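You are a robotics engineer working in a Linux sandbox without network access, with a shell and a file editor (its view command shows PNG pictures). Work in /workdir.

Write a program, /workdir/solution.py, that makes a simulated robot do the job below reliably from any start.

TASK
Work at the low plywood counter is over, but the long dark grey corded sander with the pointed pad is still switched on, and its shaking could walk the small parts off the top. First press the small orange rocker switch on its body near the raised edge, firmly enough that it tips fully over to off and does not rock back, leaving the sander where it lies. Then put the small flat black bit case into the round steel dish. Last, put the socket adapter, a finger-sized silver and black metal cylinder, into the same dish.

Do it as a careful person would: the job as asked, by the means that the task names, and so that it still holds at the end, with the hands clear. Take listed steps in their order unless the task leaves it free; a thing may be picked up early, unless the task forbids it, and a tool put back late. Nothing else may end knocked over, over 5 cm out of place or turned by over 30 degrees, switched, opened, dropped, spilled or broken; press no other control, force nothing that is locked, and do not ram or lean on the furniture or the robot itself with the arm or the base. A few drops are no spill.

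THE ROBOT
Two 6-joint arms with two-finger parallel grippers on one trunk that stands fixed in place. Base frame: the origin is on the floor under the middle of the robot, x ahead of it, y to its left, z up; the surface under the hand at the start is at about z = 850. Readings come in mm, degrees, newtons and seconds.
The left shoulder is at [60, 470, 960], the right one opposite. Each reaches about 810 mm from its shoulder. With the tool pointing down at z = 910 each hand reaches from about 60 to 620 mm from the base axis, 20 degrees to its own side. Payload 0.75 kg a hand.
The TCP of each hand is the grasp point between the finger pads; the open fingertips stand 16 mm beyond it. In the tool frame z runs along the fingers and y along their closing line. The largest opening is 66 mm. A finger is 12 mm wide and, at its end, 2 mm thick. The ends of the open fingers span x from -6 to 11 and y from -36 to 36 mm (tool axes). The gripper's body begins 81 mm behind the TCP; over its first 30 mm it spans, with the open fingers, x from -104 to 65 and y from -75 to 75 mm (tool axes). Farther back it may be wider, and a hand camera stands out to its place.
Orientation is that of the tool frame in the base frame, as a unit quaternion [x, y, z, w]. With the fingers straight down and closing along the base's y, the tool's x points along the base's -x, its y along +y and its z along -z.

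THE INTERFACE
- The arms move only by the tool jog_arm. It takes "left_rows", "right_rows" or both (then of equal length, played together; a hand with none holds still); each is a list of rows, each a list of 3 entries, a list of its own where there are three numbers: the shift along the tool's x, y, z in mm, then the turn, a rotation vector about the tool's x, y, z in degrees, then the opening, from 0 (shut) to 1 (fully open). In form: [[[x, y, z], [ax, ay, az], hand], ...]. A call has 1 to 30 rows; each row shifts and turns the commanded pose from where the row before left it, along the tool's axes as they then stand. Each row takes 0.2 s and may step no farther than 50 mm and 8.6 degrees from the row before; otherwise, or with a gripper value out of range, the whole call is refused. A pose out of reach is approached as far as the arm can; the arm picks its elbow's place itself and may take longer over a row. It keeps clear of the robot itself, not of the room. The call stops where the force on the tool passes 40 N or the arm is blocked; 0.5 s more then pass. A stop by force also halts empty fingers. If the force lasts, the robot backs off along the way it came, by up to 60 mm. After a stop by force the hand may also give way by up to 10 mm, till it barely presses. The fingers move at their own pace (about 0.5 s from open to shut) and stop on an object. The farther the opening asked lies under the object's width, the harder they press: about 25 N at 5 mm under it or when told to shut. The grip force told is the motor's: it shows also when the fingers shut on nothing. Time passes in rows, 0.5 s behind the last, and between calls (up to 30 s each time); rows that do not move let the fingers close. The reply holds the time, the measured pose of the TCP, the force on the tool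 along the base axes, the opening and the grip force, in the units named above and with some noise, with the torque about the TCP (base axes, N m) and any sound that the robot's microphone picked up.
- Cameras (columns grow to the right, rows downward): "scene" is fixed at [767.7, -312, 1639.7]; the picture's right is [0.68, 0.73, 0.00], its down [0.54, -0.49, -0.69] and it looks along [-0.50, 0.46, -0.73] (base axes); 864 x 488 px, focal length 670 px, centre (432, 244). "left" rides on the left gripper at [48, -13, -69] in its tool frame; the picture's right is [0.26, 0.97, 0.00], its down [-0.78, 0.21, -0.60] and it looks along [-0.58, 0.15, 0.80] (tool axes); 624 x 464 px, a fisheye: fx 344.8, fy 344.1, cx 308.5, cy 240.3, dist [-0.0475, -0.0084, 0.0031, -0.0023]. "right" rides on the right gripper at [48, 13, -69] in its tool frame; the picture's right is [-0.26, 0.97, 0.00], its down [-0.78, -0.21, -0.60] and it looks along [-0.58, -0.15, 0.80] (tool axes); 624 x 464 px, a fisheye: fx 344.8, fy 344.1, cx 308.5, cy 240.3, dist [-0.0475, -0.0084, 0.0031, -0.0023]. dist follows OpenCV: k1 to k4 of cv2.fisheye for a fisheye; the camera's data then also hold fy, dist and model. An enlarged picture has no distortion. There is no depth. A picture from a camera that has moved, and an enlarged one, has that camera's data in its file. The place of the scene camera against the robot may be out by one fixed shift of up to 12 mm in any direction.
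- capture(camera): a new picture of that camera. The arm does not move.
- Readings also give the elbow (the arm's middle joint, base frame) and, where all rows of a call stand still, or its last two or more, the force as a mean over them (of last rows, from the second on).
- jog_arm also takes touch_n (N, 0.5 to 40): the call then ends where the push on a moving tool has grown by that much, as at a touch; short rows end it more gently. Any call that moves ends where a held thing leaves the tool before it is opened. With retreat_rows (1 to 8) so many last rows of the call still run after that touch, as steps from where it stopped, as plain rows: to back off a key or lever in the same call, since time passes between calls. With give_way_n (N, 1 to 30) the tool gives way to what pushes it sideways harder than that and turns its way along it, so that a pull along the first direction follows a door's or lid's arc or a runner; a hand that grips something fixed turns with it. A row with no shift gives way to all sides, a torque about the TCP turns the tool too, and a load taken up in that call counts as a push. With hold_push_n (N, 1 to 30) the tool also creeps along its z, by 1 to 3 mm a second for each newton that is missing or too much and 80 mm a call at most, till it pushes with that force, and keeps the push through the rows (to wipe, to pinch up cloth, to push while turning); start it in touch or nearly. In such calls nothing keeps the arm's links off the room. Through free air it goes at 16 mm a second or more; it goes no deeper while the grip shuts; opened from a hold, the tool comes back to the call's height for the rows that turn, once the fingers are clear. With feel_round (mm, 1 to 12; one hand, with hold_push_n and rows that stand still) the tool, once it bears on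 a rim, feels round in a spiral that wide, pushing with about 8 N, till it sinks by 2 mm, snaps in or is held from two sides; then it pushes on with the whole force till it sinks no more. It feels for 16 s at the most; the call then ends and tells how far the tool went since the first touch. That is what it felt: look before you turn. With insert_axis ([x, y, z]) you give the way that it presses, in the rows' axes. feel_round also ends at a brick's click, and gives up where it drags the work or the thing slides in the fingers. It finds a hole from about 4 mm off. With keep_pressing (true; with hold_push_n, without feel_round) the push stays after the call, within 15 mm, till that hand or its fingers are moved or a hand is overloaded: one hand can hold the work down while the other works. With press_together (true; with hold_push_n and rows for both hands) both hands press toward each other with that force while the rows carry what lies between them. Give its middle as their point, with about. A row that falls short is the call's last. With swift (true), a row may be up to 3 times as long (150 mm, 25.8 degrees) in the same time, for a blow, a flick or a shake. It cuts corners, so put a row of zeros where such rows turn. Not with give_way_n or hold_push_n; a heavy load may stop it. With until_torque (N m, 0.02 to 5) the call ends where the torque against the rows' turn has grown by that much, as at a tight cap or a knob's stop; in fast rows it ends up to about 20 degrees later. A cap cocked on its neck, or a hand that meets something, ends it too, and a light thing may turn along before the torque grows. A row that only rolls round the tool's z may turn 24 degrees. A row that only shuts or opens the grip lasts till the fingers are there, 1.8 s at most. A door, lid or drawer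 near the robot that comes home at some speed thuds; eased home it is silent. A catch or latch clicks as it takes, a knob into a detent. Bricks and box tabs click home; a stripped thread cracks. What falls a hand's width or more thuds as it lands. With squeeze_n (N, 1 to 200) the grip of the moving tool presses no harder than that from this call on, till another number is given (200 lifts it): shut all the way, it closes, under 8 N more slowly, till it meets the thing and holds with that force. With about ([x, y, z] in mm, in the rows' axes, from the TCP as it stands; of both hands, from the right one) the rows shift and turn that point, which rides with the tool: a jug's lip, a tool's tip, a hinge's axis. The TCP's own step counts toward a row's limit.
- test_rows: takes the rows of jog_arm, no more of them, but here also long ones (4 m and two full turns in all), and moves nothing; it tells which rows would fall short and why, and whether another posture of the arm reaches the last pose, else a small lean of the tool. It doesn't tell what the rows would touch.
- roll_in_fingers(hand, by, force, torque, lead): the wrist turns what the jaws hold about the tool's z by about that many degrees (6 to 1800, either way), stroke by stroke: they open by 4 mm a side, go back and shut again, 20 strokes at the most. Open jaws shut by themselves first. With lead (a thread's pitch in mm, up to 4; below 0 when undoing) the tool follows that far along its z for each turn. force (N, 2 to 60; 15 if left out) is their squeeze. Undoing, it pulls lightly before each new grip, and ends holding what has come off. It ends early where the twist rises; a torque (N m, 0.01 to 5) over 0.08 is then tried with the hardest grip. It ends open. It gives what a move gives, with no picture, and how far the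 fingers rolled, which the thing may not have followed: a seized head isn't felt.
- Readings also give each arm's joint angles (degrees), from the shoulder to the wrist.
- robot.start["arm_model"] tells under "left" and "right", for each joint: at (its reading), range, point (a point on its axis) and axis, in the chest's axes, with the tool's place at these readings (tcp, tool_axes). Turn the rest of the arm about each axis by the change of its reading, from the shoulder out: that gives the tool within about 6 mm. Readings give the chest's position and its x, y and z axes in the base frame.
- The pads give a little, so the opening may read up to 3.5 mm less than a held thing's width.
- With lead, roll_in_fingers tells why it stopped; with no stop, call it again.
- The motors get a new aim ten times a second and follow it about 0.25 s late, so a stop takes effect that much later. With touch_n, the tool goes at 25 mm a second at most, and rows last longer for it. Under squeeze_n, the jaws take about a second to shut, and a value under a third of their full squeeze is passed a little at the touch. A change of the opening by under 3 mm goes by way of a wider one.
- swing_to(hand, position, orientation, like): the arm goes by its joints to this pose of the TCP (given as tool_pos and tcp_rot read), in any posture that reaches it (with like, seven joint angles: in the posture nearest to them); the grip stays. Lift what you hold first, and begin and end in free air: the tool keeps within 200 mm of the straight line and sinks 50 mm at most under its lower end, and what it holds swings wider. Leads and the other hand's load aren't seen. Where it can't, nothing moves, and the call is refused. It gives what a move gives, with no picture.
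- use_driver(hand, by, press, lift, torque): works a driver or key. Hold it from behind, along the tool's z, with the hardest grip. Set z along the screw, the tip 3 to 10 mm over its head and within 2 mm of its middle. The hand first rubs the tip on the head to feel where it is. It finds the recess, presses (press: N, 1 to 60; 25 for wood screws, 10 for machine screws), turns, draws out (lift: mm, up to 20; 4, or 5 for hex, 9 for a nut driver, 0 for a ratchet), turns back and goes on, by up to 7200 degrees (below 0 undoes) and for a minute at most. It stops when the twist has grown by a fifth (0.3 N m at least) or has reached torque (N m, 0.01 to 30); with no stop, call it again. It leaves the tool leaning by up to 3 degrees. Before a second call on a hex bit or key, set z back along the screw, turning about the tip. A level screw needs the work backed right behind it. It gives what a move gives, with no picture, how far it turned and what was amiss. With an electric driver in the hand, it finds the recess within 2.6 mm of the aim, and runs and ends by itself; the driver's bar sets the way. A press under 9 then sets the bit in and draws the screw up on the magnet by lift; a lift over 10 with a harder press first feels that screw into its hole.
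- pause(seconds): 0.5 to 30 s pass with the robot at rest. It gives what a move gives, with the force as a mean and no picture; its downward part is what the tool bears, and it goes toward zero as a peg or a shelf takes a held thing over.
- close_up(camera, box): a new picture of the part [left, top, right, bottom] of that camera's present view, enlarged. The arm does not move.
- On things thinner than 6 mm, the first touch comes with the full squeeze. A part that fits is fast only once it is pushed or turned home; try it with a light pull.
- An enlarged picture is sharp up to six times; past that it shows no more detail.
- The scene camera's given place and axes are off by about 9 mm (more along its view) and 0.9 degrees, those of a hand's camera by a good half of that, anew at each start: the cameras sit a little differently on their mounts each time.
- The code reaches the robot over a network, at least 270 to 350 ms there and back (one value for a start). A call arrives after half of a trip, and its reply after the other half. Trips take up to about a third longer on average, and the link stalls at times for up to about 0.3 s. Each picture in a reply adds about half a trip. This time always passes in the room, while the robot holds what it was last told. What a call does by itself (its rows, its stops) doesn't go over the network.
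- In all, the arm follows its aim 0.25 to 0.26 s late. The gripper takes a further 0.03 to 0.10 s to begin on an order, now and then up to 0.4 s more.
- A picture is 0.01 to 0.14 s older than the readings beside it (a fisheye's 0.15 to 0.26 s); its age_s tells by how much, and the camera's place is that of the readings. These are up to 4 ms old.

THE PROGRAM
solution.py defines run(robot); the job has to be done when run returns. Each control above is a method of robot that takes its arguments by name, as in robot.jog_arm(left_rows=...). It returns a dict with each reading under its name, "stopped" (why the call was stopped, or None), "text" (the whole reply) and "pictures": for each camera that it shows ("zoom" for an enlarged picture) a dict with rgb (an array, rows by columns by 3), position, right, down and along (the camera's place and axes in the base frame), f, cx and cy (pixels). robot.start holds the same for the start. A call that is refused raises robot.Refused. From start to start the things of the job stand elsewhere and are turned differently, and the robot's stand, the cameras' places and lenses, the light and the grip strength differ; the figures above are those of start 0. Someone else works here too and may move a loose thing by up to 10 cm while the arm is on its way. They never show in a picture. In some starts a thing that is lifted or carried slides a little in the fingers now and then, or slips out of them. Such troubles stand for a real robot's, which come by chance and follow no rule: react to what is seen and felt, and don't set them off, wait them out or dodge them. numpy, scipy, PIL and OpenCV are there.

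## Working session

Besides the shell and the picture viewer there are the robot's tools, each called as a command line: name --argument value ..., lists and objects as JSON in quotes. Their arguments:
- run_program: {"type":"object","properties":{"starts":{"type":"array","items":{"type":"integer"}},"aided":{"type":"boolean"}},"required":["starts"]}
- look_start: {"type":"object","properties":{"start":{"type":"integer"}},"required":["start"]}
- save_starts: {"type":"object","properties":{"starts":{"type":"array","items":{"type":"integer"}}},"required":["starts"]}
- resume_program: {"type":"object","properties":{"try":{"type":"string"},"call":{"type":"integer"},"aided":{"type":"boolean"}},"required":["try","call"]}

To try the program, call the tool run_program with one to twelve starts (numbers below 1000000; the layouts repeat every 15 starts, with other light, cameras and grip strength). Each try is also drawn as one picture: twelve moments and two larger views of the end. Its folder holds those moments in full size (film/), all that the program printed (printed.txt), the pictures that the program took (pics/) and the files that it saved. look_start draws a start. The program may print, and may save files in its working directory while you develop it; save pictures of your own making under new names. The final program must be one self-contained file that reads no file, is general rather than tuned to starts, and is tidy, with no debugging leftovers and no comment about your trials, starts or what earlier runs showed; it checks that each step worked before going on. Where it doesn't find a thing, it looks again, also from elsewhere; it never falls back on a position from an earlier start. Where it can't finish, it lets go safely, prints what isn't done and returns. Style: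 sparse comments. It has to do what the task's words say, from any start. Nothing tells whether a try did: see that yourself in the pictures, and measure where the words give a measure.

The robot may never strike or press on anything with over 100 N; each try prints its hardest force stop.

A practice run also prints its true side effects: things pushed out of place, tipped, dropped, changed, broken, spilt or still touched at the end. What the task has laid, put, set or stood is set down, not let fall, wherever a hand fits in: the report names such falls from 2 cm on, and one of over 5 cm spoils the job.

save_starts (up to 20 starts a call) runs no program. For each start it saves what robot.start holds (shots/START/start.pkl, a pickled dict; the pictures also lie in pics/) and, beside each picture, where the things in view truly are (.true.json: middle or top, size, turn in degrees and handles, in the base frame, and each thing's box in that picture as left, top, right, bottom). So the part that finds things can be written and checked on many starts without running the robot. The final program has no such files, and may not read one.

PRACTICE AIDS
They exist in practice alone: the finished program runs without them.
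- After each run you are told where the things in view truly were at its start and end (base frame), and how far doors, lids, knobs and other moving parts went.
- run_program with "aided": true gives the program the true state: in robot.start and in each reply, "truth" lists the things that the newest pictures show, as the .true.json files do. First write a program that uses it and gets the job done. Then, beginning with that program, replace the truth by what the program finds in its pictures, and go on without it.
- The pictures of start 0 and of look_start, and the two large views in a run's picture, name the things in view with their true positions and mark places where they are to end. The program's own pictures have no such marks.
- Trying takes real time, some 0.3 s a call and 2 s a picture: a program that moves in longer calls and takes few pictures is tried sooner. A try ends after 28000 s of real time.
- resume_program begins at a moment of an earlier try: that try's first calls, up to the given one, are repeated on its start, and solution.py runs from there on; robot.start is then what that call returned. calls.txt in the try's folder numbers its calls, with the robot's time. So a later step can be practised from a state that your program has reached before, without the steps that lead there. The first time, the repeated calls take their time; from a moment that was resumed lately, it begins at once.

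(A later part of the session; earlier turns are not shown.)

run_program --starts '[130,131,132,133,134,135,136,137,138,139,140,145]'

```text
start 130: the program ran to its end; ended at 163 s after 102 calls; force stops 0; side effects: none; picture: runs/022_start130/film.png
truly, at the start (base frame, mm): detail sander switch middle [530.0, 270.0, 899.0], turned to 30.0 degrees (shut 0.0, open 30.0); bit case middle [529.0, 38.0, 858.0], turned 102.0 degrees; steel parts dish middle [304.0, 185.0, 871.0], turned 75.0 degrees; socket adapter middle [312.0, -57.0, 861.0], turned -13.0 degrees; detail sander middle [500.0, 265.0, 883.0], turned -90.0 degrees; digital level power button middle [495.0, -220.0, 906.0], slid to -0.0 (shut 0.0, open 4.0); laser measure power button middle [570.0, -209.0, 884.0], slid to -0.0 (shut 0.0, open 4.0); digital level middle [495.0, -297.0, 875.0], turned -90.0 degrees; laser measure measure button middle [570.0, -233.0, 884.0], slid to -0.0 (shut 0.0, open 4.0); laser measure middle [570.0, -247.0, 864.0], turned -90.0 degrees; moisture meter power button middle [650.0, -205.0, 882.0], slid to -0.0 (shut 0.0, open 4.0)
truly, at the end (base frame, mm): detail sander switch middle [533.0, 270.0, 894.0], turned to 0.1 degrees (shut 0.0, open 30.0); bit case middle [288.0, 192.0, 872.0], turned 74.0 degrees; steel parts dish middle [304.0, 185.0, 871.0], turned 75.0 degrees; socket adapter middle [332.0, 180.0, 874.0], turned -107.0 degrees; pine cleat first screw middle [520.0, -625.0, 900.0], slid to 0.0 (shut 0.0, open 20.0); pine cleat middle [520.0, -660.0, 869.0], turned -90.0 degrees; pine cleat second screw middle [520.0, -695.0, 900.0], slid to 0.0 (shut 0.0, open 20.0); digital level middle [495.0, -297.0, 875.0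], turned -90.0 degrees; detail sander middle [500.0, 265.0, 883.0], turned -90.0 degrees; digital level power button middle [495.0, -220.0, 906.0], slid to -0.0 (shut 0.0, open 4.0); old batten middle [610.0, -660.0, 869.0], turned -90.0 degrees; laser measure middle [570.0, -247.0, 864.0], turned -90.0 degrees; laser measure measure button middle [570.0, -233.0, 884.0], slid to -0.0 (shut 0.0, open 4.0); laser measure power button middle [570.0, -209.0, 884.0], slid to -0.0 (shut 0.0, open 4.0)
truly, parts that move: detail sander switch turns from 0 (shut) to 30 (open) degrees: 30 at the start, 0.1 to 30 on the way, 0.1 at the end; digital level power button slides from 0 (shut) to 4 (open) mm: -0 at the start, -0 to -0 on the way, -0 at the end; laser measure power button slides from 0 (shut) to 4 (open) mm: -0 at the start, -0 to -0 on the way, -0 at the end; laser measure measure button slides from 0 (shut) to 4 (open) mm: -0 at the start, -0 to -0 on the way, -0 at the end; moisture meter power button slides from 0 (shut) to 4 (open) mm: -0 at the start, -0 to -0 on the way, -0 at the end; screw gun direction switch slides from -4 (shut) to 4 (open) mm: 0 at the start, 0 to 0 on the way, 0 at the end; pine cleat first screw slides from 0 (shut) to 20 (open) mm: 0 at the start, 0 to 0 on the way, 0 at the end; pine cleat second screw slides from 0 (shut) to 20 (open) mm: 0 at the start, 0 to 0 on the way, 0 at the end
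Done.

start 131: the program ran to its end; ended at 175 s after 99 calls; force stops 0; side effects: none; picture: runs/022_start131/film.png
truly, at the start (base frame, mm): detail sander switch middle [531.0, 170.0, 899.0], turned to 30.0 degrees (shut 0.0, open 30.0); bit case middle [427.0, -191.0, 858.0], turned 33.0 degrees; steel parts dish middle [341.0, -11.0, 871.0], turned 45.0 degrees; socket adapter middle [380.0, -282.0, 861.0], turned -48.0 degrees; digital level power button middle [527.0, -373.0, 906.0], slid to -0.0 (shut 0.0, open 4.0); laser measure power button middle [602.0, -362.0, 884.0], slid to -0.0 (shut 0.0, open 4.0); digital level middle [527.0, -450.0, 875.0], turned -90.0 degrees; laser measure measure button middle [602.0, -386.0, 884.0], slid to -0.0 (shut 0.0, open 4.0); laser measure middle [602.0, -400.0, 864.0], turned -90.0 degrees; detail sander middle [500.0, 165.0, 883.0], turned -90.0 degrees
truly, at the end (base frame, mm): detail sander switch middle [533.0, 170.0, 894.0], turned to -0.0 degrees (shut 0.0, open 30.0); bit case middle [330.0, -21.0, 872.0], turned 126.0 degrees; steel parts dish middle [341.0, -11.0, 871.0], turned 45.0 degrees; socket adapter middle [371.0, 9.0, 874.0], turned 123.0 degrees; digital level middle [527.0, -450.0, 875.0], turned -90.0 degrees; digital level power button middle [527.0, -373.0, 906.0], slid to -0.0 (shut 0.0, open 4.0); pine cleat middle [520.0, -760.0, 869.0], turned -90.0 degrees; laser measure measure button middle [602.0, -386.0, 884.0], slid to -0.0 (shut 0.0, open 4.0); laser measure middle [602.0, -400.0, 864.0], turned -90.0 degrees; pine cleat second screw middle [520.0, -795.0, 900.0], slid to 0.0 (shut 0.0, open 20.0); laser measure power button middle [602.0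, -362.0, 884.0], slid to -0.0 (shut 0.0, open 4.0); old batten middle [610.0, -760.0, 869.0], turned -90.0 degrees; detail sander middle [500.0, 165.0, 883.0], turned -90.0 degrees; moisture meter middle [682.0, -407.0, 863.0], turned -90.0 degrees
truly, parts that move: detail sander switch turns from 0 (shut) to 30 (open) degrees: 30 at the start, -0 to 30 on the way, -0 at the end; digital level power button slides from 0 (shut) to 4 (open) mm: -0 at the start, -0 to -0 on the way, -0 at the end; laser measure power button slides from 0 (shut) to 4 (open) mm: -0 at the start, -0 to -0 on the way, -0 at the end; laser measure measure button slides from 0 (shut) to 4 (open) mm: -0 at the start, -0 to -0 on the way, -0 at the end; pine cleat first screw slides from 0 (shut) to 20 (open) mm: 0 at the start, 0 to 0 on the way, 0 at the end; pine cleat second screw slides from 0 (shut) to 20 (open) mm: 0 at the start, 0 to 0 on the way, 0 at the end; moisture meter power button slides from 0 (shut) to 4 (open) mm: -0 at the start, -0 to -0 on the way, -0 at the end; screw gun direction switch slides from -4 (shut) to 4 (open) mm: 0 at the start, 0 to 0 on the way, 0 at the end
Done.

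start 132: the program ran to its end; ended at 249 s after 143 calls; force stops 0; side effects: none; picture: runs/022_start132/film.png
truly, at the start (base frame, mm): detail sander switch middle [531.0, 220.0, 899.0], turned to 30.0 degrees (shut 0.0, open 30.0); bit case middle [401.0, -176.0, 858.0], turned 21.0 degrees; steel parts dish middle [331.0, 93.0, 871.0], turned -160.0 degrees; socket adapter middle [248.0, -189.0, 861.0], turned 98.0 degrees; detail sander middle [500.0, 215.0, 883.0], turned -90.0 degrees
truly, at the end (base frame, mm): detail sander switch middle [533.0, 220.0, 894.0], turned to 0.1 degrees (shut 0.0, open 30.0); bit case middle [321.0, 102.0, 872.0], turned 58.0 degrees; steel parts dish middle [333.0, 93.0, 871.0], turned -163.0 degrees; socket adapter middle [357.0, 73.0, 874.0], turned 60.0 degrees; digital level middle [495.0, -452.0, 875.0], turned -90.0 degrees; pine cleat first screw middle [520.0, -675.0, 900.0], slid to 0.0 (shut 0.0, open 20.0); pine cleat middle [520.0, -710.0, 869.0], turned -90.0 degrees; laser measure middle [570.0, -402.0, 864.0], turned -90.0 degrees; detail sander middle [500.0, 215.0, 883.0], turned -90.0 degrees; old batten middle [610.0, -710.0, 869.0], turned -90.0 degrees; moisture meter middle [650.0, -409.0, 863.0], turned -90.0 degrees
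truly, parts that move: detail sander switch turns from 0 (shut) to 30 (open) degrees: 30 at the start, 0.1 to 30 on the way, 0.1 at the end; moisture meter power button slides from 0 (shut) to 4 (open) mm: -0 at the start, -0 to -0 on the way, -0 at the end; digital level power button slides from 0 (shut) to 4 (open) mm: -0 at the start, -0 to -0 on the way, -0 at the end; laser measure power button slides from 0 (shut) to 4 (open) mm: -0 at the start, -0 to -0 on the way, -0 at the end; laser measure measure button slides from 0 (shut) to 4 (open) mm: -0 at the start, -0 to -0 on the way, -0 at the end; pine cleat first screw slides from 0 (shut) to 20 (open) mm: 0 at the start, 0 to 0 on the way, 0 at the end
Setback: the socket adapter is not where it was seen
Setback: the right arm was stopped in row 11 (right hand): the held thing left the tool; the commanded pose is now the measured one
Setback: the socket adapter is not where it was seen
Done.

start 133: the program ran to its end; ended at 264 s after 162 calls; force stops 0; side effects: none; picture: runs/022_start133/film.png
truly, at the start (base frame, mm): detail sander switch middle [531.0, 270.0, 899.0], turned to 30.0 degrees (shut 0.0, open 30.0); bit case middle [384.0, -147.0, 858.0], turned -147.0 degrees; steel parts dish middle [277.0, 158.0, 871.0], turned 152.0 degrees; socket adapter middle [297.0, -165.0, 861.0], turned -99.0 degrees; detail sander middle [500.0, 265.0, 883.0], turned -90.0 degrees; digital level power button middle [495.0, -349.0, 906.0], slid to -0.0 (shut 0.0, open 4.0)
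truly, at the end (base frame, mm): detail sander switch middle [533.0, 270.0, 894.0], turned to 0.1 degrees (shut 0.0, open 30.0); bit case middle [259.0, 164.0, 872.0], turned -105.0 degrees; steel parts dish middle [274.0, 158.0, 871.0], turned 152.0 degrees; socket adapter middle [303.0, 152.0, 874.0], turned -105.0 degrees; digital level middle [495.0, -426.0, 875.0], turned -90.0 degrees; pine cleat first screw middle [520.0, -625.0, 900.0], slid to 0.0 (shut 0.0, open 20.0); digital level power button middle [495.0, -349.0, 906.0], slid to -0.0 (shut 0.0, open 4.0); pine cleat middle [520.0, -660.0, 869.0], turned -90.0 degrees; pine cleat second screw middle [520.0, -695.0, 900.0], slid to 0.0 (shut 0.0, open 20.0); laser measure measure button middle [570.0, -362.0, 884.0], slid to -0.0 (shut 0.0, open 4.0); detail sander middle [500.0, 265.0, 883.0], turned -90.0 degrees; laser measure middle [570.0, -376.0, 864.0], turned -90.0 degrees; laser measure power button middle [570.0, -338.0, 884.0], slid to -0.0 (shut 0.0, open 4.0); old batten middle [610.0, -660.0, 869.0], turned -90.0 degrees; moisture meter middle [650.0, -383.0, 863.0], turned -90.0 degrees; moisture meter power button middle [650.0, -335.0, 882.0], slid to -0.0 (shut 0.0, open 4.0)
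truly, parts that move: detail sander switch turns from 0 (shut) to 30 (open) degrees: 30 at the start, 0.1 to 30 on the way, 0.1 at the end; digital level power button slides from 0 (shut) to 4 (open) mm: -0 at the start, -0 to -0 on the way, -0 at the end; laser measure measure button slides from 0 (shut) to 4 (open) mm: -0 at the start, -0 to -0 on the way, -0 at the end; laser measure power button slides from 0 (shut) to 4 (open) mm: -0 at the start, -0 to -0 on the way, -0 at the end; moisture meter power button slides from 0 (shut) to 4 (open) mm: -0 at the start, -0 to -0 on the way, -0 at the end; screw gun direction switch slides from -4 (shut) to 4 (open) mm: 0 at the start, 0 to 0 on the way, 0 at the end; screw gun trigger slides from 0 (shut) to 7 (open) mm: -0 at the start, -0 to -0 on the way, -0 at the end; pine cleat first screw slides from 0 (shut) to 20 (open) mm: 0 at the start, 0 to 0 on the way, 0 at the end
Done.

start 134: the program ran to its end; ended at 258 s after 149 calls; force stops 0; side effects: none; picture: runs/022_start134/film.png
truly, at the start (base frame, mm): detail sander switch middle [580.0, 170.0, 899.0], turned to 30.0 degrees (shut 0.0, open 30.0); bit case middle [400.0, -208.0, 858.0], turned 135.0 degrees; steel parts dish middle [372.0, 101.0, 871.0], turned -160.0 degrees; socket adapter middle [456.0, -93.0, 861.0], turned 39.0 degrees; digital level power button middle [520.0, -373.0, 906.0], slid to -0.0 (shut 0.0, open 4.0)
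truly, at the end (base frame, mm): detail sander switch middle [583.0, 170.0, 894.0], turned to -0.0 degrees (shut 0.0, open 30.0); bit case middle [358.0, 110.0, 872.0], turned -118.0 degrees; steel parts dish middle [372.0, 101.0, 871.0], turned -161.0 degrees; socket adapter middle [396.0, 88.0, 874.0], turned 62.0 degrees; digital level middle [520.0, -450.0, 875.0], turned -90.0 degrees; digital level power button middle [520.0, -373.0, 906.0], slid to -0.0 (shut 0.0, open 4.0); laser measure measure button middle [595.0, -386.0, 884.0], slid to -0.0 (shut 0.0, open 4.0); laser measure middle [595.0, -400.0, 864.0], turned -90.0 degrees; pine cleat first screw middle [570.0, -725.0, 900.0], slid to 0.0 (shut 0.0, open 20.0); laser measure power button middle [595.0, -362.0, 884.0], slid to -0.0 (shut 0.0, open 4.0); pine cleat middle [570.0, -760.0, 869.0], turned -90.0 degrees; moisture meter middle [675.0, -406.0, 863.0], turned -90.0 degrees; moisture meter power button middle [675.0, -358.0, 882.0], slid to -0.0 (shut 0.0, open 4.0)
truly, parts that move: detail sander switch turns from 0 (shut) to 30 (open) degrees: 30 at the start, -0 to 30 on the way, -0 at the end; digital level power button slides from 0 (shut) to 4 (open) mm: -0 at the start, -0 to -0 on the way, -0 at the end; laser measure measure button slides from 0 (shut) to 4 (open) mm: -0 at the start, -0 to -0 on the way, -0 at the end; laser measure power button slides from 0 (shut) to 4 (open) mm: -0 at the start, -0 to -0 on the way, -0 at the end; pine cleat second screw slides from 0 (shut) to 20 (open) mm: 0 at the start, 0 to 0 on the way, 0 at the end; moisture meter power button slides from 0 (shut) to 4 (open) mm: -0 at the start, -0 to -0 on the way, -0 at the end; pine cleat first screw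 slides from 0 (shut) to 20 (open) mm: 0 at the start, 0 to 0 on the way, 0 at the end
Setback: the right arm was stopped in row 7 (right hand): the held thing left the tool; the commanded pose is now the measured one
Done.

start 135: the program ran to its end; ended at 173 s after 106 calls; force stops 0; side effects: none; picture: runs/022_start135/film.png
truly, at the start (base frame, mm): detail sander switch middle [531.0, 220.0, 899.0], turned to 30.0 degrees (shut 0.0, open 30.0); bit case middle [383.0, -48.0, 858.0], turned 164.0 degrees; steel parts dish middle [344.0, 142.0, 871.0], turned 107.0 degrees; socket adapter middle [214.0, -97.0, 861.0], turned -98.0 degrees; digital level power button middle [495.0, -277.0, 906.0], slid to -0.0 (shut 0.0, open 4.0); detail sander middle [500.0, 215.0, 883.0], turned -90.0 degrees; laser measure power button middle [570.0, -266.0, 884.0], slid to -0.0 (shut 0.0, open 4.0); laser measure measure button middle [570.0, -290.0, 884.0], slid to -0.0 (shut 0.0, open 4.0); digital level middle [495.0, -354.0, 875.0], turned -90.0 degrees; laser measure middle [570.0, -304.0, 864.0], turned -90.0 degrees
truly, at the end (base frame, mm): detail sander switch middle [533.0, 220.0, 894.0], turned to 0.1 degrees (shut 0.0, open 30.0); bit case middle [327.0, 148.0, 872.0], turned 70.0 degrees; steel parts dish middle [344.0, 142.0, 871.0], turned 107.0 degrees; socket adapter middle [373.0, 135.0, 874.0], turned -111.0 degrees; pine cleat first screw middle [520.0, -675.0, 900.0], slid to 0.0 (shut 0.0, open 20.0); digital level middle [495.0, -354.0, 875.0], turned -90.0 degrees; digital level power button middle [495.0, -277.0, 906.0], slid to -0.0 (shut 0.0, open 4.0); pine cleat middle [520.0, -710.0, 869.0], turned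 -90.0 degrees; laser measure measure button middle [570.0, -290.0, 884.0], slid to -0.0 (shut 0.0, open 4.0); laser measure middle [570.0, -304.0, 864.0], turned -90.0 degrees; detail sander middle [500.0, 215.0, 883.0], turned -90.0 degrees; laser measure power button middle [570.0, -266.0, 884.0], slid to -0.0 (shut 0.0, open 4.0); old batten middle [610.0, -710.0, 869.0], turned -90.0 degrees
truly, parts that move: detail sander switch turns from 0 (shut) to 30 (open) degrees: 30 at the start, 0.1 to 30 on the way, 0.1 at the end; digital level power button slides from 0 (shut) to 4 (open) mm: -0 at the start, -0 to -0 on the way, -0 at the end; laser measure power button slides from 0 (shut) to 4 (open) mm: -0 at the start, -0 to -0 on the way, -0 at the end; laser measure measure button slides from 0 (shut) to 4 (open) mm: -0 at the start, -0 to -0 on the way, -0 at the end; moisture meter power button slides from 0 (shut) to 4 (open) mm: -0 at the start, -0 to -0 on the way, -0 at the end; pine cleat first screw slides from 0 (shut) to 20 (open) mm: 0 at the start, 0 to 0 on the way, 0 at the end
Done.

start 136: the program ran to its end; ended at 282 s after 176 calls; force stops 0; side effects: none; picture: runs/022_start136/film.png
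truly, at the start (base frame, mm): detail sander switch middle [531.0, 220.0, 899.0], turned to 30.0 degrees (shut 0.0, open 30.0); bit case middle [438.0, -104.0, 858.0], turned 165.0 degrees; steel parts dish middle [275.0, 150.0, 871.0], turned 172.0 degrees; socket adapter middle [285.0, -63.0, 861.0], turned -90.0 degrees; digital level power button middle [495.0, -275.0, 906.0], slid to -0.0 (shut 0.0, open 4.0); laser measure power button middle [570.0, -264.0, 884.0], slid to -0.0 (shut 0.0, open 4.0); digital level middle [495.0, -352.0, 875.0], turned -90.0 degrees; laser measure measure button middle [570.0, -288.0, 884.0], slid to -0.0 (shut 0.0, open 4.0); laser measure middle [570.0, -302.0, 864.0], turned -90.0 degrees; detail sander middle [500.0, 215.0, 883.0], turned -90.0 degrees
truly, at the end (base frame, mm): detail sander switch middle [533.0, 220.0, 894.0], turned to -0.0 degrees (shut 0.0, open 30.0); bit case middle [259.0, 154.0, 872.0], turned -110.0 degrees; steel parts dish middle [275.0, 150.0, 871.0], turned 172.0 degrees; socket adapter middle [308.0, 138.0, 874.0], turned -110.0 degrees; pine cleat first screw middle [520.0, -675.0, 900.0], slid to 0.0 (shut 0.0, open 20.0); digital level middle [495.0, -352.0, 875.0], turned -90.0 degrees; pine cleat middle [520.0, -710.0, 869.0], turned -90.0 degrees; pine cleat second screw middle [520.0, -745.0, 900.0], slid to 0.0 (shut 0.0, open 20.0); digital level power button middle [495.0, -275.0, 906.0], slid to -0.0 (shut 0.0, open 4.0); detail sander middle [500.0, 215.0, 883.0], turned -90.0 degrees; laser measure measure button middle [570.0, -288.0, 884.0], slid to -0.0 (shut 0.0, open 4.0); laser measure middle [570.0, -302.0, 864.0], turned -90.0 degrees; old batten middle [610.0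, -710.0, 869.0], turned -90.0 degrees; laser measure power button middle [570.0, -264.0, 884.0], slid to -0.0 (shut 0.0, open 4.0)
truly, parts that move: detail sander switch turns from 0 (shut) to 30 (open) degrees: 30 at the start, -0 to 30 on the way, -0 at the end; digital level power button slides from 0 (shut) to 4 (open) mm: -0 at the start, -0 to -0 on the way, -0 at the end; laser measure power button slides from 0 (shut) to 4 (open) mm: -0 at the start, -0 to -0 on the way, -0 at the end; laser measure measure button slides from 0 (shut) to 4 (open) mm: -0 at the start, -0 to -0 on the way, -0 at the end; moisture meter power button slides from 0 (shut) to 4 (open) mm: -0 at the start, -0 to -0 on the way, -0 at the end; screw gun direction switch slides from -4 (shut) to 4 (open) mm: 0 at the start, 0 to 0 on the way, 0 at the end; screw gun trigger slides from 0 (shut) to 7 (open) mm: -0 at the start, -0 to -0 on the way, -0 at the end; pine cleat first screw slides from 0 (shut) to 20 (open) mm: 0 at the start, 0 to 0 on the way, 0 at the end
Setback: the left arm was stopped in row 7 (left hand): the held thing left the tool; the commanded pose is now the measured one
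Setback: the left arm was stopped in row 7 (left hand): the held thing left the tool; the commanded pose is now the measured one
Done.

start 137: the program ran to its end; ended at 193 s after 118 calls; force stops 0; side effects: none; picture: runs/022_start137/film.png
truly, at the start (base frame, mm): detail sander switch middle [531.0, 270.0, 899.0], turned to 30.0 degrees (shut 0.0, open 30.0); bit case middle [546.0, 58.0, 858.0], turned -180.0 degrees; steel parts dish middle [337.0, 171.0, 871.0], turned -40.0 degrees; socket adapter middle [406.0, -20.0, 861.0], turned -15.0 degrees; detail sander middle [500.0, 265.0, 883.0], turned -90.0 degrees; digital level power button middle [495.0, -234.0, 906.0], slid to -0.0 (shut 0.0, open 4.0); laser measure power button middle [570.0, -222.0, 884.0], slid to -0.0 (shut 0.0, open 4.0); digital level middle [495.0, -311.0, 875.0], turned -90.0 degrees; laser measure measure button middle [570.0, -246.0, 884.0], slid to -0.0 (shut 0.0, open 4.0); laser measure middle [570.0, -260.0, 864.0], turned -90.0 degrees
truly, at the end (base frame, mm): detail sander switch middle [533.0, 270.0, 894.0], turned to 0.1 degrees (shut 0.0, open 30.0); bit case middle [320.0, 177.0, 872.0], turned 68.0 degrees; steel parts dish middle [336.0, 171.0, 871.0], turned -40.0 degrees; socket adapter middle [366.0, 162.0, 874.0], turned -109.0 degrees; pine cleat first screw middle [520.0, -625.0, 900.0], slid to 0.0 (shut 0.0, open 20.0); pine cleat middle [520.0, -660.0, 869.0], turned -90.0 degrees; pine cleat second screw middle [520.0, -695.0, 900.0], slid to 0.0 (shut 0.0, open 20.0); digital level middle [495.0, -311.0, 875.0], turned -90.0 degrees; detail sander middle [500.0, 265.0, 883.0], turned -90.0 degrees; digital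 level power button middle [495.0, -234.0, 906.0], slid to -0.0 (shut 0.0, open 4.0); old batten middle [610.0, -660.0, 869.0], turned -90.0 degrees; laser measure middle [570.0, -260.0, 864.0], turned -90.0 degrees; laser measure measure button middle [570.0, -246.0, 884.0], slid to -0.0 (shut 0.0, open 4.0); laser measure power button middle [570.0, -222.0, 884.0], slid to -0.0 (shut 0.0, open 4.0)
truly, parts that move: detail sander switch turns from 0 (shut) to 30 (open) degrees: 30 at the start, 0.1 to 30 on the way, 0.1 at the end; digital level power button slides from 0 (shut) to 4 (open) mm: -0 at the start, -0 to -0 on the way, -0 at the end; laser measure power button slides from 0 (shut) to 4 (open) mm: -0 at the start, -0 to -0 on the way, -0 at the end; laser measure measure button slides from 0 (shut) to 4 (open) mm: -0 at the start, -0 to -0 on the way, -0 at the end; pine cleat first screw slides from 0 (shut) to 20 (open) mm: 0 at the start, 0 to 0 on the way, 0 at the end; moisture meter power button slides from 0 (shut) to 4 (open) mm: -0 at the start, -0 to -0 on the way, -0 at the end; pine cleat second screw slides from 0 (shut) to 20 (open) mm: 0 at the start, 0 to 0 on the way, 0 at the end
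Setback: the socket adapter has moved
Done.

start 138: the program ran to its end; ended at 175 s after 110 calls; force stops 0; side effects: none; picture: runs/022_start138/film.png
truly, at the start (base frame, mm): detail sander switch middle [530.0, 270.0, 899.0], turned to 30.0 degrees (shut 0.0, open 30.0); bit case middle [432.0, -183.0, 858.0], turned -140.0 degrees; steel parts dish middle [334.0, 129.0, 871.0], turned 91.0 degrees; socket adapter middle [279.0, -204.0, 861.0], turned 24.0 degrees; detail sander middle [500.0, 265.0, 883.0], turned -90.0 degrees; digital level power button middle [495.0, -327.0, 906.0], slid to -0.0 (shut 0.0, open 4.0); laser measure power button middle [570.0, -316.0, 884.0], slid to -0.0 (shut 0.0, open 4.0); laser measure measure button middle [570.0, -340.0, 884.0], slid to -0.0 (shut 0.0, open 4.0); digital level middle [495.0, -404.0, 875.0], turned -90.0 degrees; laser measure middle [570.0, -354.0, 864.0], turned -90.0 degrees
truly, at the end (base frame, mm): detail sander switch middle [533.0, 270.0, 894.0], turned to -0.0 degrees (shut 0.0, open 30.0); bit case middle [320.0, 142.0, 872.0], turned -116.0 degrees; steel parts dish middle [333.0, 131.0, 871.0], turned 90.0 degrees; socket adapter middle [359.0, 121.0, 874.0], turned 65.0 degrees; digital level middle [495.0, -404.0, 875.0], turned -90.0 degrees; pine cleat first screw middle [520.0, -625.0, 900.0], slid to 0.0 (shut 0.0, open 20.0); digital level power button middle [495.0, -327.0, 906.0], slid to -0.0 (shut 0.0, open 4.0); pine cleat middle [520.0, -660.0, 869.0], turned -90.0 degrees; pine cleat second screw middle [520.0, -695.0, 900.0], slid to 0.0 (shut 0.0, open 20.0); laser measure middle [570.0, -354.0, 864.0], turned -90.0 degrees; detail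 sander middle [500.0, 265.0, 883.0], turned -90.0 degrees; old batten middle [610.0, -660.0, 869.0], turned -90.0 degrees; moisture meter middle [650.0, -360.0, 863.0], turned -90.0 degrees
truly, parts that move: detail sander switch turns from 0 (shut) to 30 (open) degrees: 30 at the start, -0 to 30 on the way, -0 at the end; digital level power button slides from 0 (shut) to 4 (open) mm: -0 at the start, -0 to -0 on the way, -0 at the end; laser measure power button slides from 0 (shut) to 4 (open) mm: -0 at the start, -0 to -0 on the way, -0 at the end; laser measure measure button slides from 0 (shut) to 4 (open) mm: -0 at the start, -0 to -0 on the way, -0 at the end; pine cleat first screw slides from 0 (shut) to 20 (open) mm: 0 at the start, 0 to 0 on the way, 0 at the end; moisture meter power button slides from 0 (shut) to 4 (open) mm: -0 at the start, -0 to -0 on the way, -0 at the end; screw gun chuck turns from 0 (shut) to 360 (open) degrees: 0 at the start, 0 to 0 on the way, 0 at the end; screw gun trigger slides from 0 (shut) to 7 (open) mm: -0 at the start, -0 to -0 on the way, -0 at the end
Done.

start 139: the program ran to its end; ended at 231 s after 145 calls; force stops 0; side effects: none; picture: runs/022_start139/film.png
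truly, at the start (base frame, mm): detail sander switch middle [530.0, 220.0, 899.0], turned to 30.0 degrees (shut 0.0, open 30.0); bit case middle [552.0, -104.0, 858.0], turned -138.0 degrees; steel parts dish middle [350.0, 92.0, 871.0], turned -155.0 degrees; socket adapter middle [320.0, -158.0, 861.0], turned -75.0 degrees; digital level power button middle [527.0, -323.0, 906.0], slid to -0.0 (shut 0.0, open 4.0); detail sander middle [500.0, 215.0, 883.0], turned -90.0 degrees; laser measure power button middle [602.0, -312.0, 884.0], slid to -0.0 (shut 0.0, open 4.0)
truly, at the end (base frame, mm): detail sander switch middle [533.0, 220.0, 894.0], turned to 0.1 degrees (shut 0.0, open 30.0); bit case middle [334.0, 101.0, 872.0], turned -118.0 degrees; steel parts dish middle [350.0, 92.0, 871.0], turned -155.0 degrees; socket adapter middle [380.0, 77.0, 874.0], turned -119.0 degrees; pine cleat first screw middle [520.0, -675.0, 900.0], slid to 0.0 (shut 0.0, open 20.0); digital level middle [527.0, -400.0, 875.0], turned -90.0 degrees; digital level power button middle [527.0, -323.0, 906.0], slid to -0.0 (shut 0.0, open 4.0); pine cleat middle [520.0, -710.0, 869.0], turned -90.0 degrees; laser measure measure button middle [602.0, -336.0, 884.0], slid to -0.0 (shut 0.0, open 4.0); detail sander middle [500.0, 215.0, 883.0], turned -90.0 degrees; laser measure middle [602.0, -350.0, 864.0], turned -90.0 degrees; laser measure power button middle [602.0, -312.0, 884.0], slid to -0.0 (shut 0.0, open 4.0); old batten middle [610.0, -710.0, 869.0], turned -90.0 degrees
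truly, parts that move: detail sander switch turns from 0 (shut) to 30 (open) degrees: 30 at the start, 0.1 to 30 on the way, 0.1 at the end; digital level power button slides from 0 (shut) to 4 (open) mm: -0 at the start, -0 to -0 on the way, -0 at the end; laser measure power button slides from 0 (shut) to 4 (open) mm: -0 at the start, -0 to -0 on the way, -0 at the end; laser measure measure button slides from 0 (shut) to 4 (open) mm: -0 at the start, -0 to -0 on the way, -0 at the end; moisture meter power button slides from 0 (shut) to 4 (open) mm: -0 at the start, -0 to -0 on the way, -0 at the end; screw gun direction switch slides from -4 (shut) to 4 (open) mm: 0 at the start, 0 to 0 on the way, 0 at the end; screw gun trigger slides from 0 (shut) to 7 (open) mm: -0 at the start, -0 to -0 on the way, -0 at the end; pine cleat first screw slides from 0 (shut) to 20 (open) mm: 0 at the start, 0 to 0 on the way, 0 at the end
Setback: the right arm was stopped in row 7 (right hand): the held thing left the tool; the commanded pose is now the measured one
Setback: the socket adapter is not in the fingers
Done.

start 140: the program ran to its end; ended at 185 s after 113 calls; force stops 0; side effects: none; picture: runs/022_start140/film.png
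truly, at the start (base frame, mm): detail sander switch middle [530.0, 170.0, 899.0], turned to 30.0 degrees (shut 0.0, open 30.0); bit case middle [440.0, -68.0, 858.0], turned 24.0 degrees; steel parts dish middle [276.0, 43.0, 871.0], turned -56.0 degrees; socket adapter middle [219.0, -298.0, 861.0], turned -118.0 degrees; detail sander middle [500.0, 165.0, 883.0], turned -90.0 degrees
truly, at the end (base frame, mm): detail sander switch middle [533.0, 170.0, 894.0], turned to -0.0 degrees (shut 0.0, open 30.0); bit case middle [315.0, 36.0, 872.0], turned 90.0 degrees; steel parts dish middle [330.0, 37.0, 871.0], turned -54.0 degrees; socket adapter middle [362.0, 35.0, 874.0], turned -94.0 degrees; digital level power button middle [495.0, -441.0, 906.0], slid to -0.0 (shut 0.0, open 4.0); digital level middle [495.0, -518.0, 875.0], turned -90.0 degrees; laser measure measure button middle [570.0, -454.0, 884.0], slid to -0.0 (shut 0.0, open 4.0); laser measure power button middle [570.0, -430.0, 884.0], slid to -0.0 (shut 0.0, open 4.0); laser measure middle [570.0, -468.0, 864.0], turned -90.0 degrees; pine cleat middle [520.0, -760.0, 869.0], turned -90.0 degrees; pine cleat second screw middle [520.0, -795.0, 900.0], slid to 0.0 (shut 0.0, open 20.0); moisture meter power button middle [650.0, -426.0, 882.0], slid to -0.0 (shut 0.0, open 4.0); moisture meter middle [650.0, -474.0, 863.0], turned -90.0 degrees; old batten middle [610.0, -760.0, 869.0], turned -90.0 degrees; detail sander middle [500.0, 165.0, 883.0], turned -90.0 degrees
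truly, parts that move: detail sander switch turns from 0 (shut) to 30 (open) degrees: 30 at the start, -0 to 30 on the way, -0 at the end; digital level power button slides from 0 (shut) to 4 (open) mm: -0 at the start, -0 to -0 on the way, -0 at the end; laser measure power button slides from 0 (shut) to 4 (open) mm: -0 at the start, -0 to -0 on the way, -0 at the end; laser measure measure button slides from 0 (shut) to 4 (open) mm: -0 at the start, -0 to -0 on the way, -0 at the end; moisture meter power button slides from 0 (shut) to 4 (open) mm: -0 at the start, -0 to -0 on the way, -0 at the end; pine cleat second screw slides from 0 (shut) to 20 (open) mm: 0 at the start, 0 to 0 on the way, 0 at the end
Setback: the dish has moved
Done.

start 145: the program ran to its end; ended at 203 s after 126 calls; force stops 0; side effects: none; picture: runs/022_start145/film.png
truly, at the start (base frame, mm): detail sander switch middle [530.0, 270.0, 899.0], turned to 30.0 degrees (shut 0.0, open 30.0); bit case middle [529.0, 38.0, 858.0], turned 102.0 degrees; steel parts dish middle [304.0, 185.0, 871.0], turned 75.0 degrees; socket adapter middle [312.0, -57.0, 861.0], turned -13.0 degrees; detail sander middle [500.0, 265.0, 883.0], turned -90.0 degrees; digital level power button middle [495.0, -220.0, 906.0], slid to -0.0 (shut 0.0, open 4.0); laser measure power button middle [570.0, -209.0, 884.0], slid to -0.0 (shut 0.0, open 4.0); digital level middle [495.0, -297.0, 875.0], turned -90.0 degrees; laser measure measure button middle [570.0, -233.0, 884.0], slid to -0.0 (shut 0.0, open 4.0); laser measure middle [570.0, -247.0, 864.0], turned -90.0 degrees; moisture meter power button middle [650.0, -205.0, 882.0], slid to -0.0 (shut 0.0, open 4.0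)
truly, at the end (base frame, mm): detail sander switch middle [533.0, 270.0, 894.0], turned to 0.1 degrees (shut 0.0, open 30.0); bit case middle [292.0, 191.0, 872.0], turned 71.0 degrees; steel parts dish middle [304.0, 185.0, 871.0], turned 75.0 degrees; socket adapter middle [336.0, 175.0, 874.0], turned -107.0 degrees; pine cleat first screw middle [520.0, -625.0, 900.0], slid to 0.0 (shut 0.0, open 20.0); pine cleat middle [520.0, -660.0, 869.0], turned -90.0 degrees; pine cleat second screw middle [520.0, -695.0, 900.0], slid to 0.0 (shut 0.0, open 20.0); digital level middle [495.0, -297.0, 875.0], turned -90.0 degrees; detail sander middle [500.0, 265.0, 883.0], turned -90.0 degrees; digital level power button middle [495.0, -220.0, 906.0], slid to -0.0 (shut 0.0, open 4.0); old batten middle [610.0, -660.0, 869.0], turned -90.0 degrees; laser measure middle [570.0, -247.0, 864.0], turned -90.0 degrees; laser measure measure button middle [570.0, -233.0, 884.0], slid to -0.0 (shut 0.0, open 4.0); laser measure power button middle [570.0, -209.0, 884.0], slid to -0.0 (shut 0.0, open 4.0)
truly, parts that move: detail sander switch turns from 0 (shut) to 30 (open) degrees: 30 at the start, 0.1 to 30 on the way, 0.1 at the end; digital level power button slides from 0 (shut) to 4 (open) mm: -0 at the start, -0 to -0 on the way, -0 at the end; laser measure power button slides from 0 (shut) to 4 (open) mm: -0 at the start, -0 to -0 on the way, -0 at the end; laser measure measure button slides from 0 (shut) to 4 (open) mm: -0 at the start, -0 to -0 on the way, -0 at the end; moisture meter power button slides from 0 (shut) to 4 (open) mm: -0 at the start, -0 to -0 on the way, -0 at the end; screw gun direction switch slides from -4 (shut) to 4 (open) mm: 0 at the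 start, 0 to 0 on the way, 0 at the end; pine cleat first screw slides from 0 (shut) to 20 (open) mm: 0 at the start, 0 to 0 on the way, 0 at the end; pine cleat second screw slides from 0 (shut) to 20 (open) mm: 0 at the start, 0 to 0 on the way, 0 at the end
Setback: the socket adapter is not in the fingers
Done.
```

```bash
cd /workdir; cp solution.py dev/solution_022.py; for s in 145 139 140; do echo == $s; ls runs/022_start$s; ls runs/022_start$s/pics | grep png | tr '\n' ' '; echo; awk '{printf "%s:%s:%s ", $1,$2,substr($4,1,3)}' runs/022_start$s/calls.txt; echo; done; cat dev/mont.py
```

```text
== 145
calls.txt
film
film.png
pics
printed.txt
solution.py
000_left.png 000_right.png 000_scene.png 001_scene.png 005_scene.png 007_left.png 008_zoom.png 011_left.png 012_zoom.png 015_zoom.png 017_zoom.png 028_zoom.png 032_scene.png 034_left.png 037_left.png 040_left.png 042_left.png 043_scene.png 054_left.png 059_scene.png 060_left.png 081_left.png 082_left.png 085_left.png 087_left.png 089_left.png 090_scene.png 108_left.png 110_left.png 113_left.png 115_left.png 116_scene.png 129_left.png 133_scene.png 134_left.png 150_left.png 
1:0.2:cap 2:4.1:jog 3:9.9:jog 4:10.2:cap 5:14.5:jog 6:14.8:cap 7:15.4:clo 8:17.5:jog 9:17.8:cap 10:18.4:clo 11:20.6:jog 12:20.9:clo 13:22.4:jog 14:22.7:clo 15:24.3:jog 16:25.6:jog 17:26.8:jog 18:28.0:jog 19:29.3:jog 20:30.5:jog 21:31.8:jog 22:33.0:jog 23:33.4:clo 24:35.1:jog 25:39.6:jog 26:40.0:cap 27:44.9:jog 28:45.2:cap 29:49.6:jog 30:49.9:cap 31:52.2:jog 32:52.5:cap 33:54.2:jog 34:54.5:cap 35:55.1:cap 36:56.7:jog 37:58.0:jog 38:59.2:jog 39:60.7:jog 40:62.0:jog 41:63.9:jog 42:66.2:jog 43:67.4:jog 44:67.7:cap 45:69.2:jog 46:73.8:jog 47:75.1:jog 48:75.4:cap 49:76.0:cap 50:78.0:jog 51:79.4:jog 52:80.9:jog 53:82.3:jog 54:83.7:jog 55:85.2:jog 56:86.7:jog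 57:88.1:jog 58:89.6:jog 59:90.8:jog 60:92.1:jog 61:93.5:jog 62:95.8:jog 63:97.8:jog 64:103.0:jog 65:103.4:cap 66:104.5:cap 67:108.9:jog 68:109.3:cap 69:111.7:jog 70:112.1:cap 71:113.7:jog 72:114.1:cap 73:114.8:cap 74:116.5:jog 75:117.7:jog 76:119.0:jog 77:120.6:jog 78:121.9:jog 79:123.1:jog 80:124.4:jog 81:125.6:jog 82:126.9:jog 83:128.4:jog 84:130.6:jog 85:131.9:jog 86:133.3:jog 87:137.2:jog 88:137.5:cap 89:141.9:jog 90:142.2:cap 91:144.7:jog 92:145.0:cap 93:146.5:jog 94:146.8:cap 95:147.3:cap 96:149.0:jog 97:150.2:jog 98:151.5:jog 99:152.9:jog 100:154.4:jog 101:155.6:jog 102:156.8:jog 103:158.1:jog 104:160.0:jog 105:162.3:jog 106:163.5:jog 107:163.8:cap 108:170.3:jog 109:171.6:jog 110:171.9:cap 111:172.5:cap 112:174.6:jog 113:176.0:jog 114:177.4:jog 115:178.9:jog 116:180.3:jog 117:182.0:jog 118:183.4:jog 119:184.8:jog 120:186.3:jog 121:187.5:jog 122:190.2:jog 123:192.5:jog 124:196.9:jog 125:197.3:cap 126:203.0:jog 
== 139
calls.txt
film
film.png
pics
printed.txt
solution.py
000_left.png 000_right.png 000_scene.png 001_scene.png 005_scene.png 007_left.png 009_zoom.png 011_left.png 012_zoom.png 015_zoom.png 017_zoom.png 029_zoom.png 033_scene.png 036_right.png 038_right.png 041_right.png 043_right.png 044_scene.png 056_right.png 060_scene.png 061_right.png 081_right.png 082_right.png 085_right.png 087_right.png 091_right.png 092_scene.png 106_right.png 109_right.png 111_right.png 113_right.png 114_scene.png 131_right.png 134_right.png 136_right.png 138_right.png 139_scene.png 149_right.png 151_scene.png 152_right.png 170_right.png 
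1:0.2:cap 2:4.5:jog 3:10.0:jog 4:10.4:cap 5:15.0:jog 6:15.4:cap 7:16.2:clo 8:18.2:jog 9:18.5:cap 10:19.1:clo 11:21.2:jog 12:21.6:clo 13:23.2:jog 14:23.6:clo 15:25.0:jog 16:26.3:jog 17:27.6:jog 18:29.0:jog 19:30.3:jog 20:31.5:jog 21:32.8:jog 22:34.0:jog 23:35.3:jog 24:35.7:clo 25:37.2:jog 26:42.1:jog 27:42.5:cap 28:49.7:jog 29:50.1:cap 30:53.7:jog 31:54.0:cap 32:56.2:jog 33:56.6:cap 34:58.3:jog 35:58.6:cap 36:59.3:cap 37:60.9:jog 38:62.2:jog 39:63.6:jog 40:64.9:jog 41:66.2:jog 42:67.4:jog 43:68.9:jog 44:71.2:jog 45:72.4:jog 46:72.8:cap 47:77.9:jog 48:79.2:jog 49:79.5:cap 50:80.2:cap 51:82.2:jog 52:83.7:jog 53:85.2:jog 54:86.6:jog 55:88.1:jog 56:89.5:jog 57:91.0:jog 58:92.5:jog 59:93.7:jog 60:95.0:jog 61:96.3:jog 62:97.8:jog 63:100.2:jog 64:101.5:jog 65:103.3:jog 66:103.7:cap 67:104.8:cap 68:109.3:jog 69:109.7:cap 70:112.3:jog 71:112.7:cap 72:114.6:jog 73:115.9:jog 74:116.2:cap 75:117.0:cap 76:118.8:jog 77:120.0:jog 78:121.3:jog 79:122.6:jog 80:124.0:jog 81:125.3:jog 82:126.8:jog 83:129.2:jog 84:130.7:jog 85:132.1:jog 86:135.8:jog 87:136.2:cap 88:140.4:jog 89:140.8:cap 90:143.5:jog 91:143.8:cap 92:145.5:jog 93:145.9:cap 94:146.5:cap 95:148.3:jog 96:149.5:jog 97:151.0:jog 98:152.5:jog 99:153.7:jog 100:155.0:jog 101:156.3:jog 102:157.6:jog 103:158.8:jog 104:160.3:jog 105:162.5:jog 106:163.8:jog 107:165.3:jog 108:169.2:jog 109:169.5:cap 110:174.0:jog 111:174.4:cap 112:177.7:jog 113:178.0:cap 114:179.7:jog 115:180.1:cap 116:180.7:cap 117:182.4:jog 118:183.7:jog 119:185.1:jog 120:186.7:jog 121:188.2:jog 122:189.5:jog 123:191.2:jog 124:193.5:jog 125:193.8:cap 126:197.9:jog 127:198.3:cap 128:198.9:cap 129:201.2:jog 130:202.7:jog 131:204.2:jog 132:205.6:jog 133:207.1:jog 134:208.6:jog 135:210.0:jog 136:211.3:jog 137:212.8:jog 138:214.1:jog 139:215.3:jog 140:216.8:jog 141:219.2:jog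 142:220.4:jog 143:222.7:jog 144:223.1:cap 145:230.8:jog 
== 140
calls.txt
film
film.png
pics
printed.txt
solution.py
000_left.png 000_right.png 000_scene.png 001_scene.png 005_scene.png 008_left.png 009_zoom.png 011_left.png 012_zoom.png 016_zoom.png 018_zoom.png 029_zoom.png 036_right.png 038_right.png 041_right.png 043_right.png 044_scene.png 048_right.png 050_right.png 053_right.png 055_right.png 056_scene.png 067_right.png 071_scene.png 072_right.png 088_right.png 090_right.png 093_right.png 095_right.png 097_right.png 098_scene.png 108_right.png 113_scene.png 114_right.png 135_right.png 
1:0.2:cap 2:4.3:jog 3:8.7:jog 4:9.1:cap 5:14.5:jog 6:14.8:cap 7:15.4:clo 8:17.6:jog 9:17.9:cap 10:18.5:clo 11:20.8:jog 12:22.0:jog 13:22.4:clo 14:23.8:jog 15:24.2:clo 16:25.8:jog 17:27.3:jog 18:28.8:jog 19:30.1:jog 20:31.3:jog 21:32.5:jog 22:33.8:jog 23:35.0:jog 24:35.4:clo 25:36.9:jog 26:42.2:jog 27:48.2:jog 28:48.5:cap 29:52.6:jog 30:52.9:cap 31:55.3:jog 32:55.7:cap 33:57.4:jog 34:57.7:cap 35:58.3:cap 36:60.7:jog 37:64.0:jog 38:64.4:cap 39:67.7:jog 40:68.1:cap 41:70.6:jog 42:70.9:cap 43:72.6:jog 44:73.0:cap 45:73.6:cap 46:75.2:jog 47:76.5:jog 48:77.9:jog 49:79.4:jog 50:80.6:jog 51:81.9:jog 52:83.9:jog 53:86.2:jog 54:86.5:cap 55:91.5:jog 56:92.8:jog 57:93.1:cap 58:93.7:cap 59:95.8:jog 60:97.2:jog 61:98.7:jog 62:100.1:jog 63:101.6:jog 64:103.0:jog 65:104.5:jog 66:106.0:jog 67:107.4:jog 68:108.9:jog 69:111.1:jog 70:113.8:jog 71:114.2:cap 72:116.2:jog 73:116.5:cap 74:121.7:jog 75:122.0:cap 76:124.6:jog 77:125.0:cap 78:126.6:jog 79:126.9:cap 80:127.6:cap 81:129.4:jog 82:130.6:jog 83:132.1:jog 84:133.6:jog 85:135.1:jog 86:136.3:jog 87:137.8:jog 88:140.0:jog 89:140.4:cap 90:146.4:jog 91:147.7:jog 92:148.9:jog 93:149.3:cap 94:149.9:cap 95:152.0:jog 96:153.5:jog 97:154.9:jog 98:156.4:jog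 99:157.9:jog 100:159.3:jog 101:160.8:jog 102:162.2:jog 103:163.7:jog 104:164.9:jog 105:166.3:jog 106:167.6:jog 107:169.1:jog 108:170.5:jog 109:172.8:jog 110:174.1:jog 111:176.9:jog 112:177.3:cap 113:184.9:jog 
import sys,cv2,numpy as np,os
def mont(ims,cols,w,out,labels=None):
    ims=[cv2.resize(i,(w,int(i.shape[0]*w/i.shape[1])),interpolation=cv2.INTER_AREA) for i in ims]
    ims=[cv2.cvtColor(i,cv2.COLOR_GRAY2BGR) if i.ndim==2 else i for i in ims]
    if labels:
        for i,l in zip(ims,labels): cv2.putText(i,str(l),(4,16),0,.55,(0,0,0),3);cv2.putText(i,str(l),(4,16),0,.55,(0,255,255),1)
    rows=[]
    for k in range(0,len(ims),cols):
        r=ims[k:k+cols]; h=max(i.shape[0] for i in r); row=np.zeros((h,w*cols,3),np.uint8)
        for j,i in enumerate(r): row[:i.shape[0],j*w:(j+1)*w]=i
        rows.append(row)
    cv2.imwrite(out,np.vstack(rows))
if __name__=='__main__':
    fs=sys.argv[4:]
    mont([cv2.imread(f) for f in fs],int(sys.argv[2]),int(sys.argv[3]),sys.argv[1],[os.path.basename(f)[:-4] for f in fs])
```

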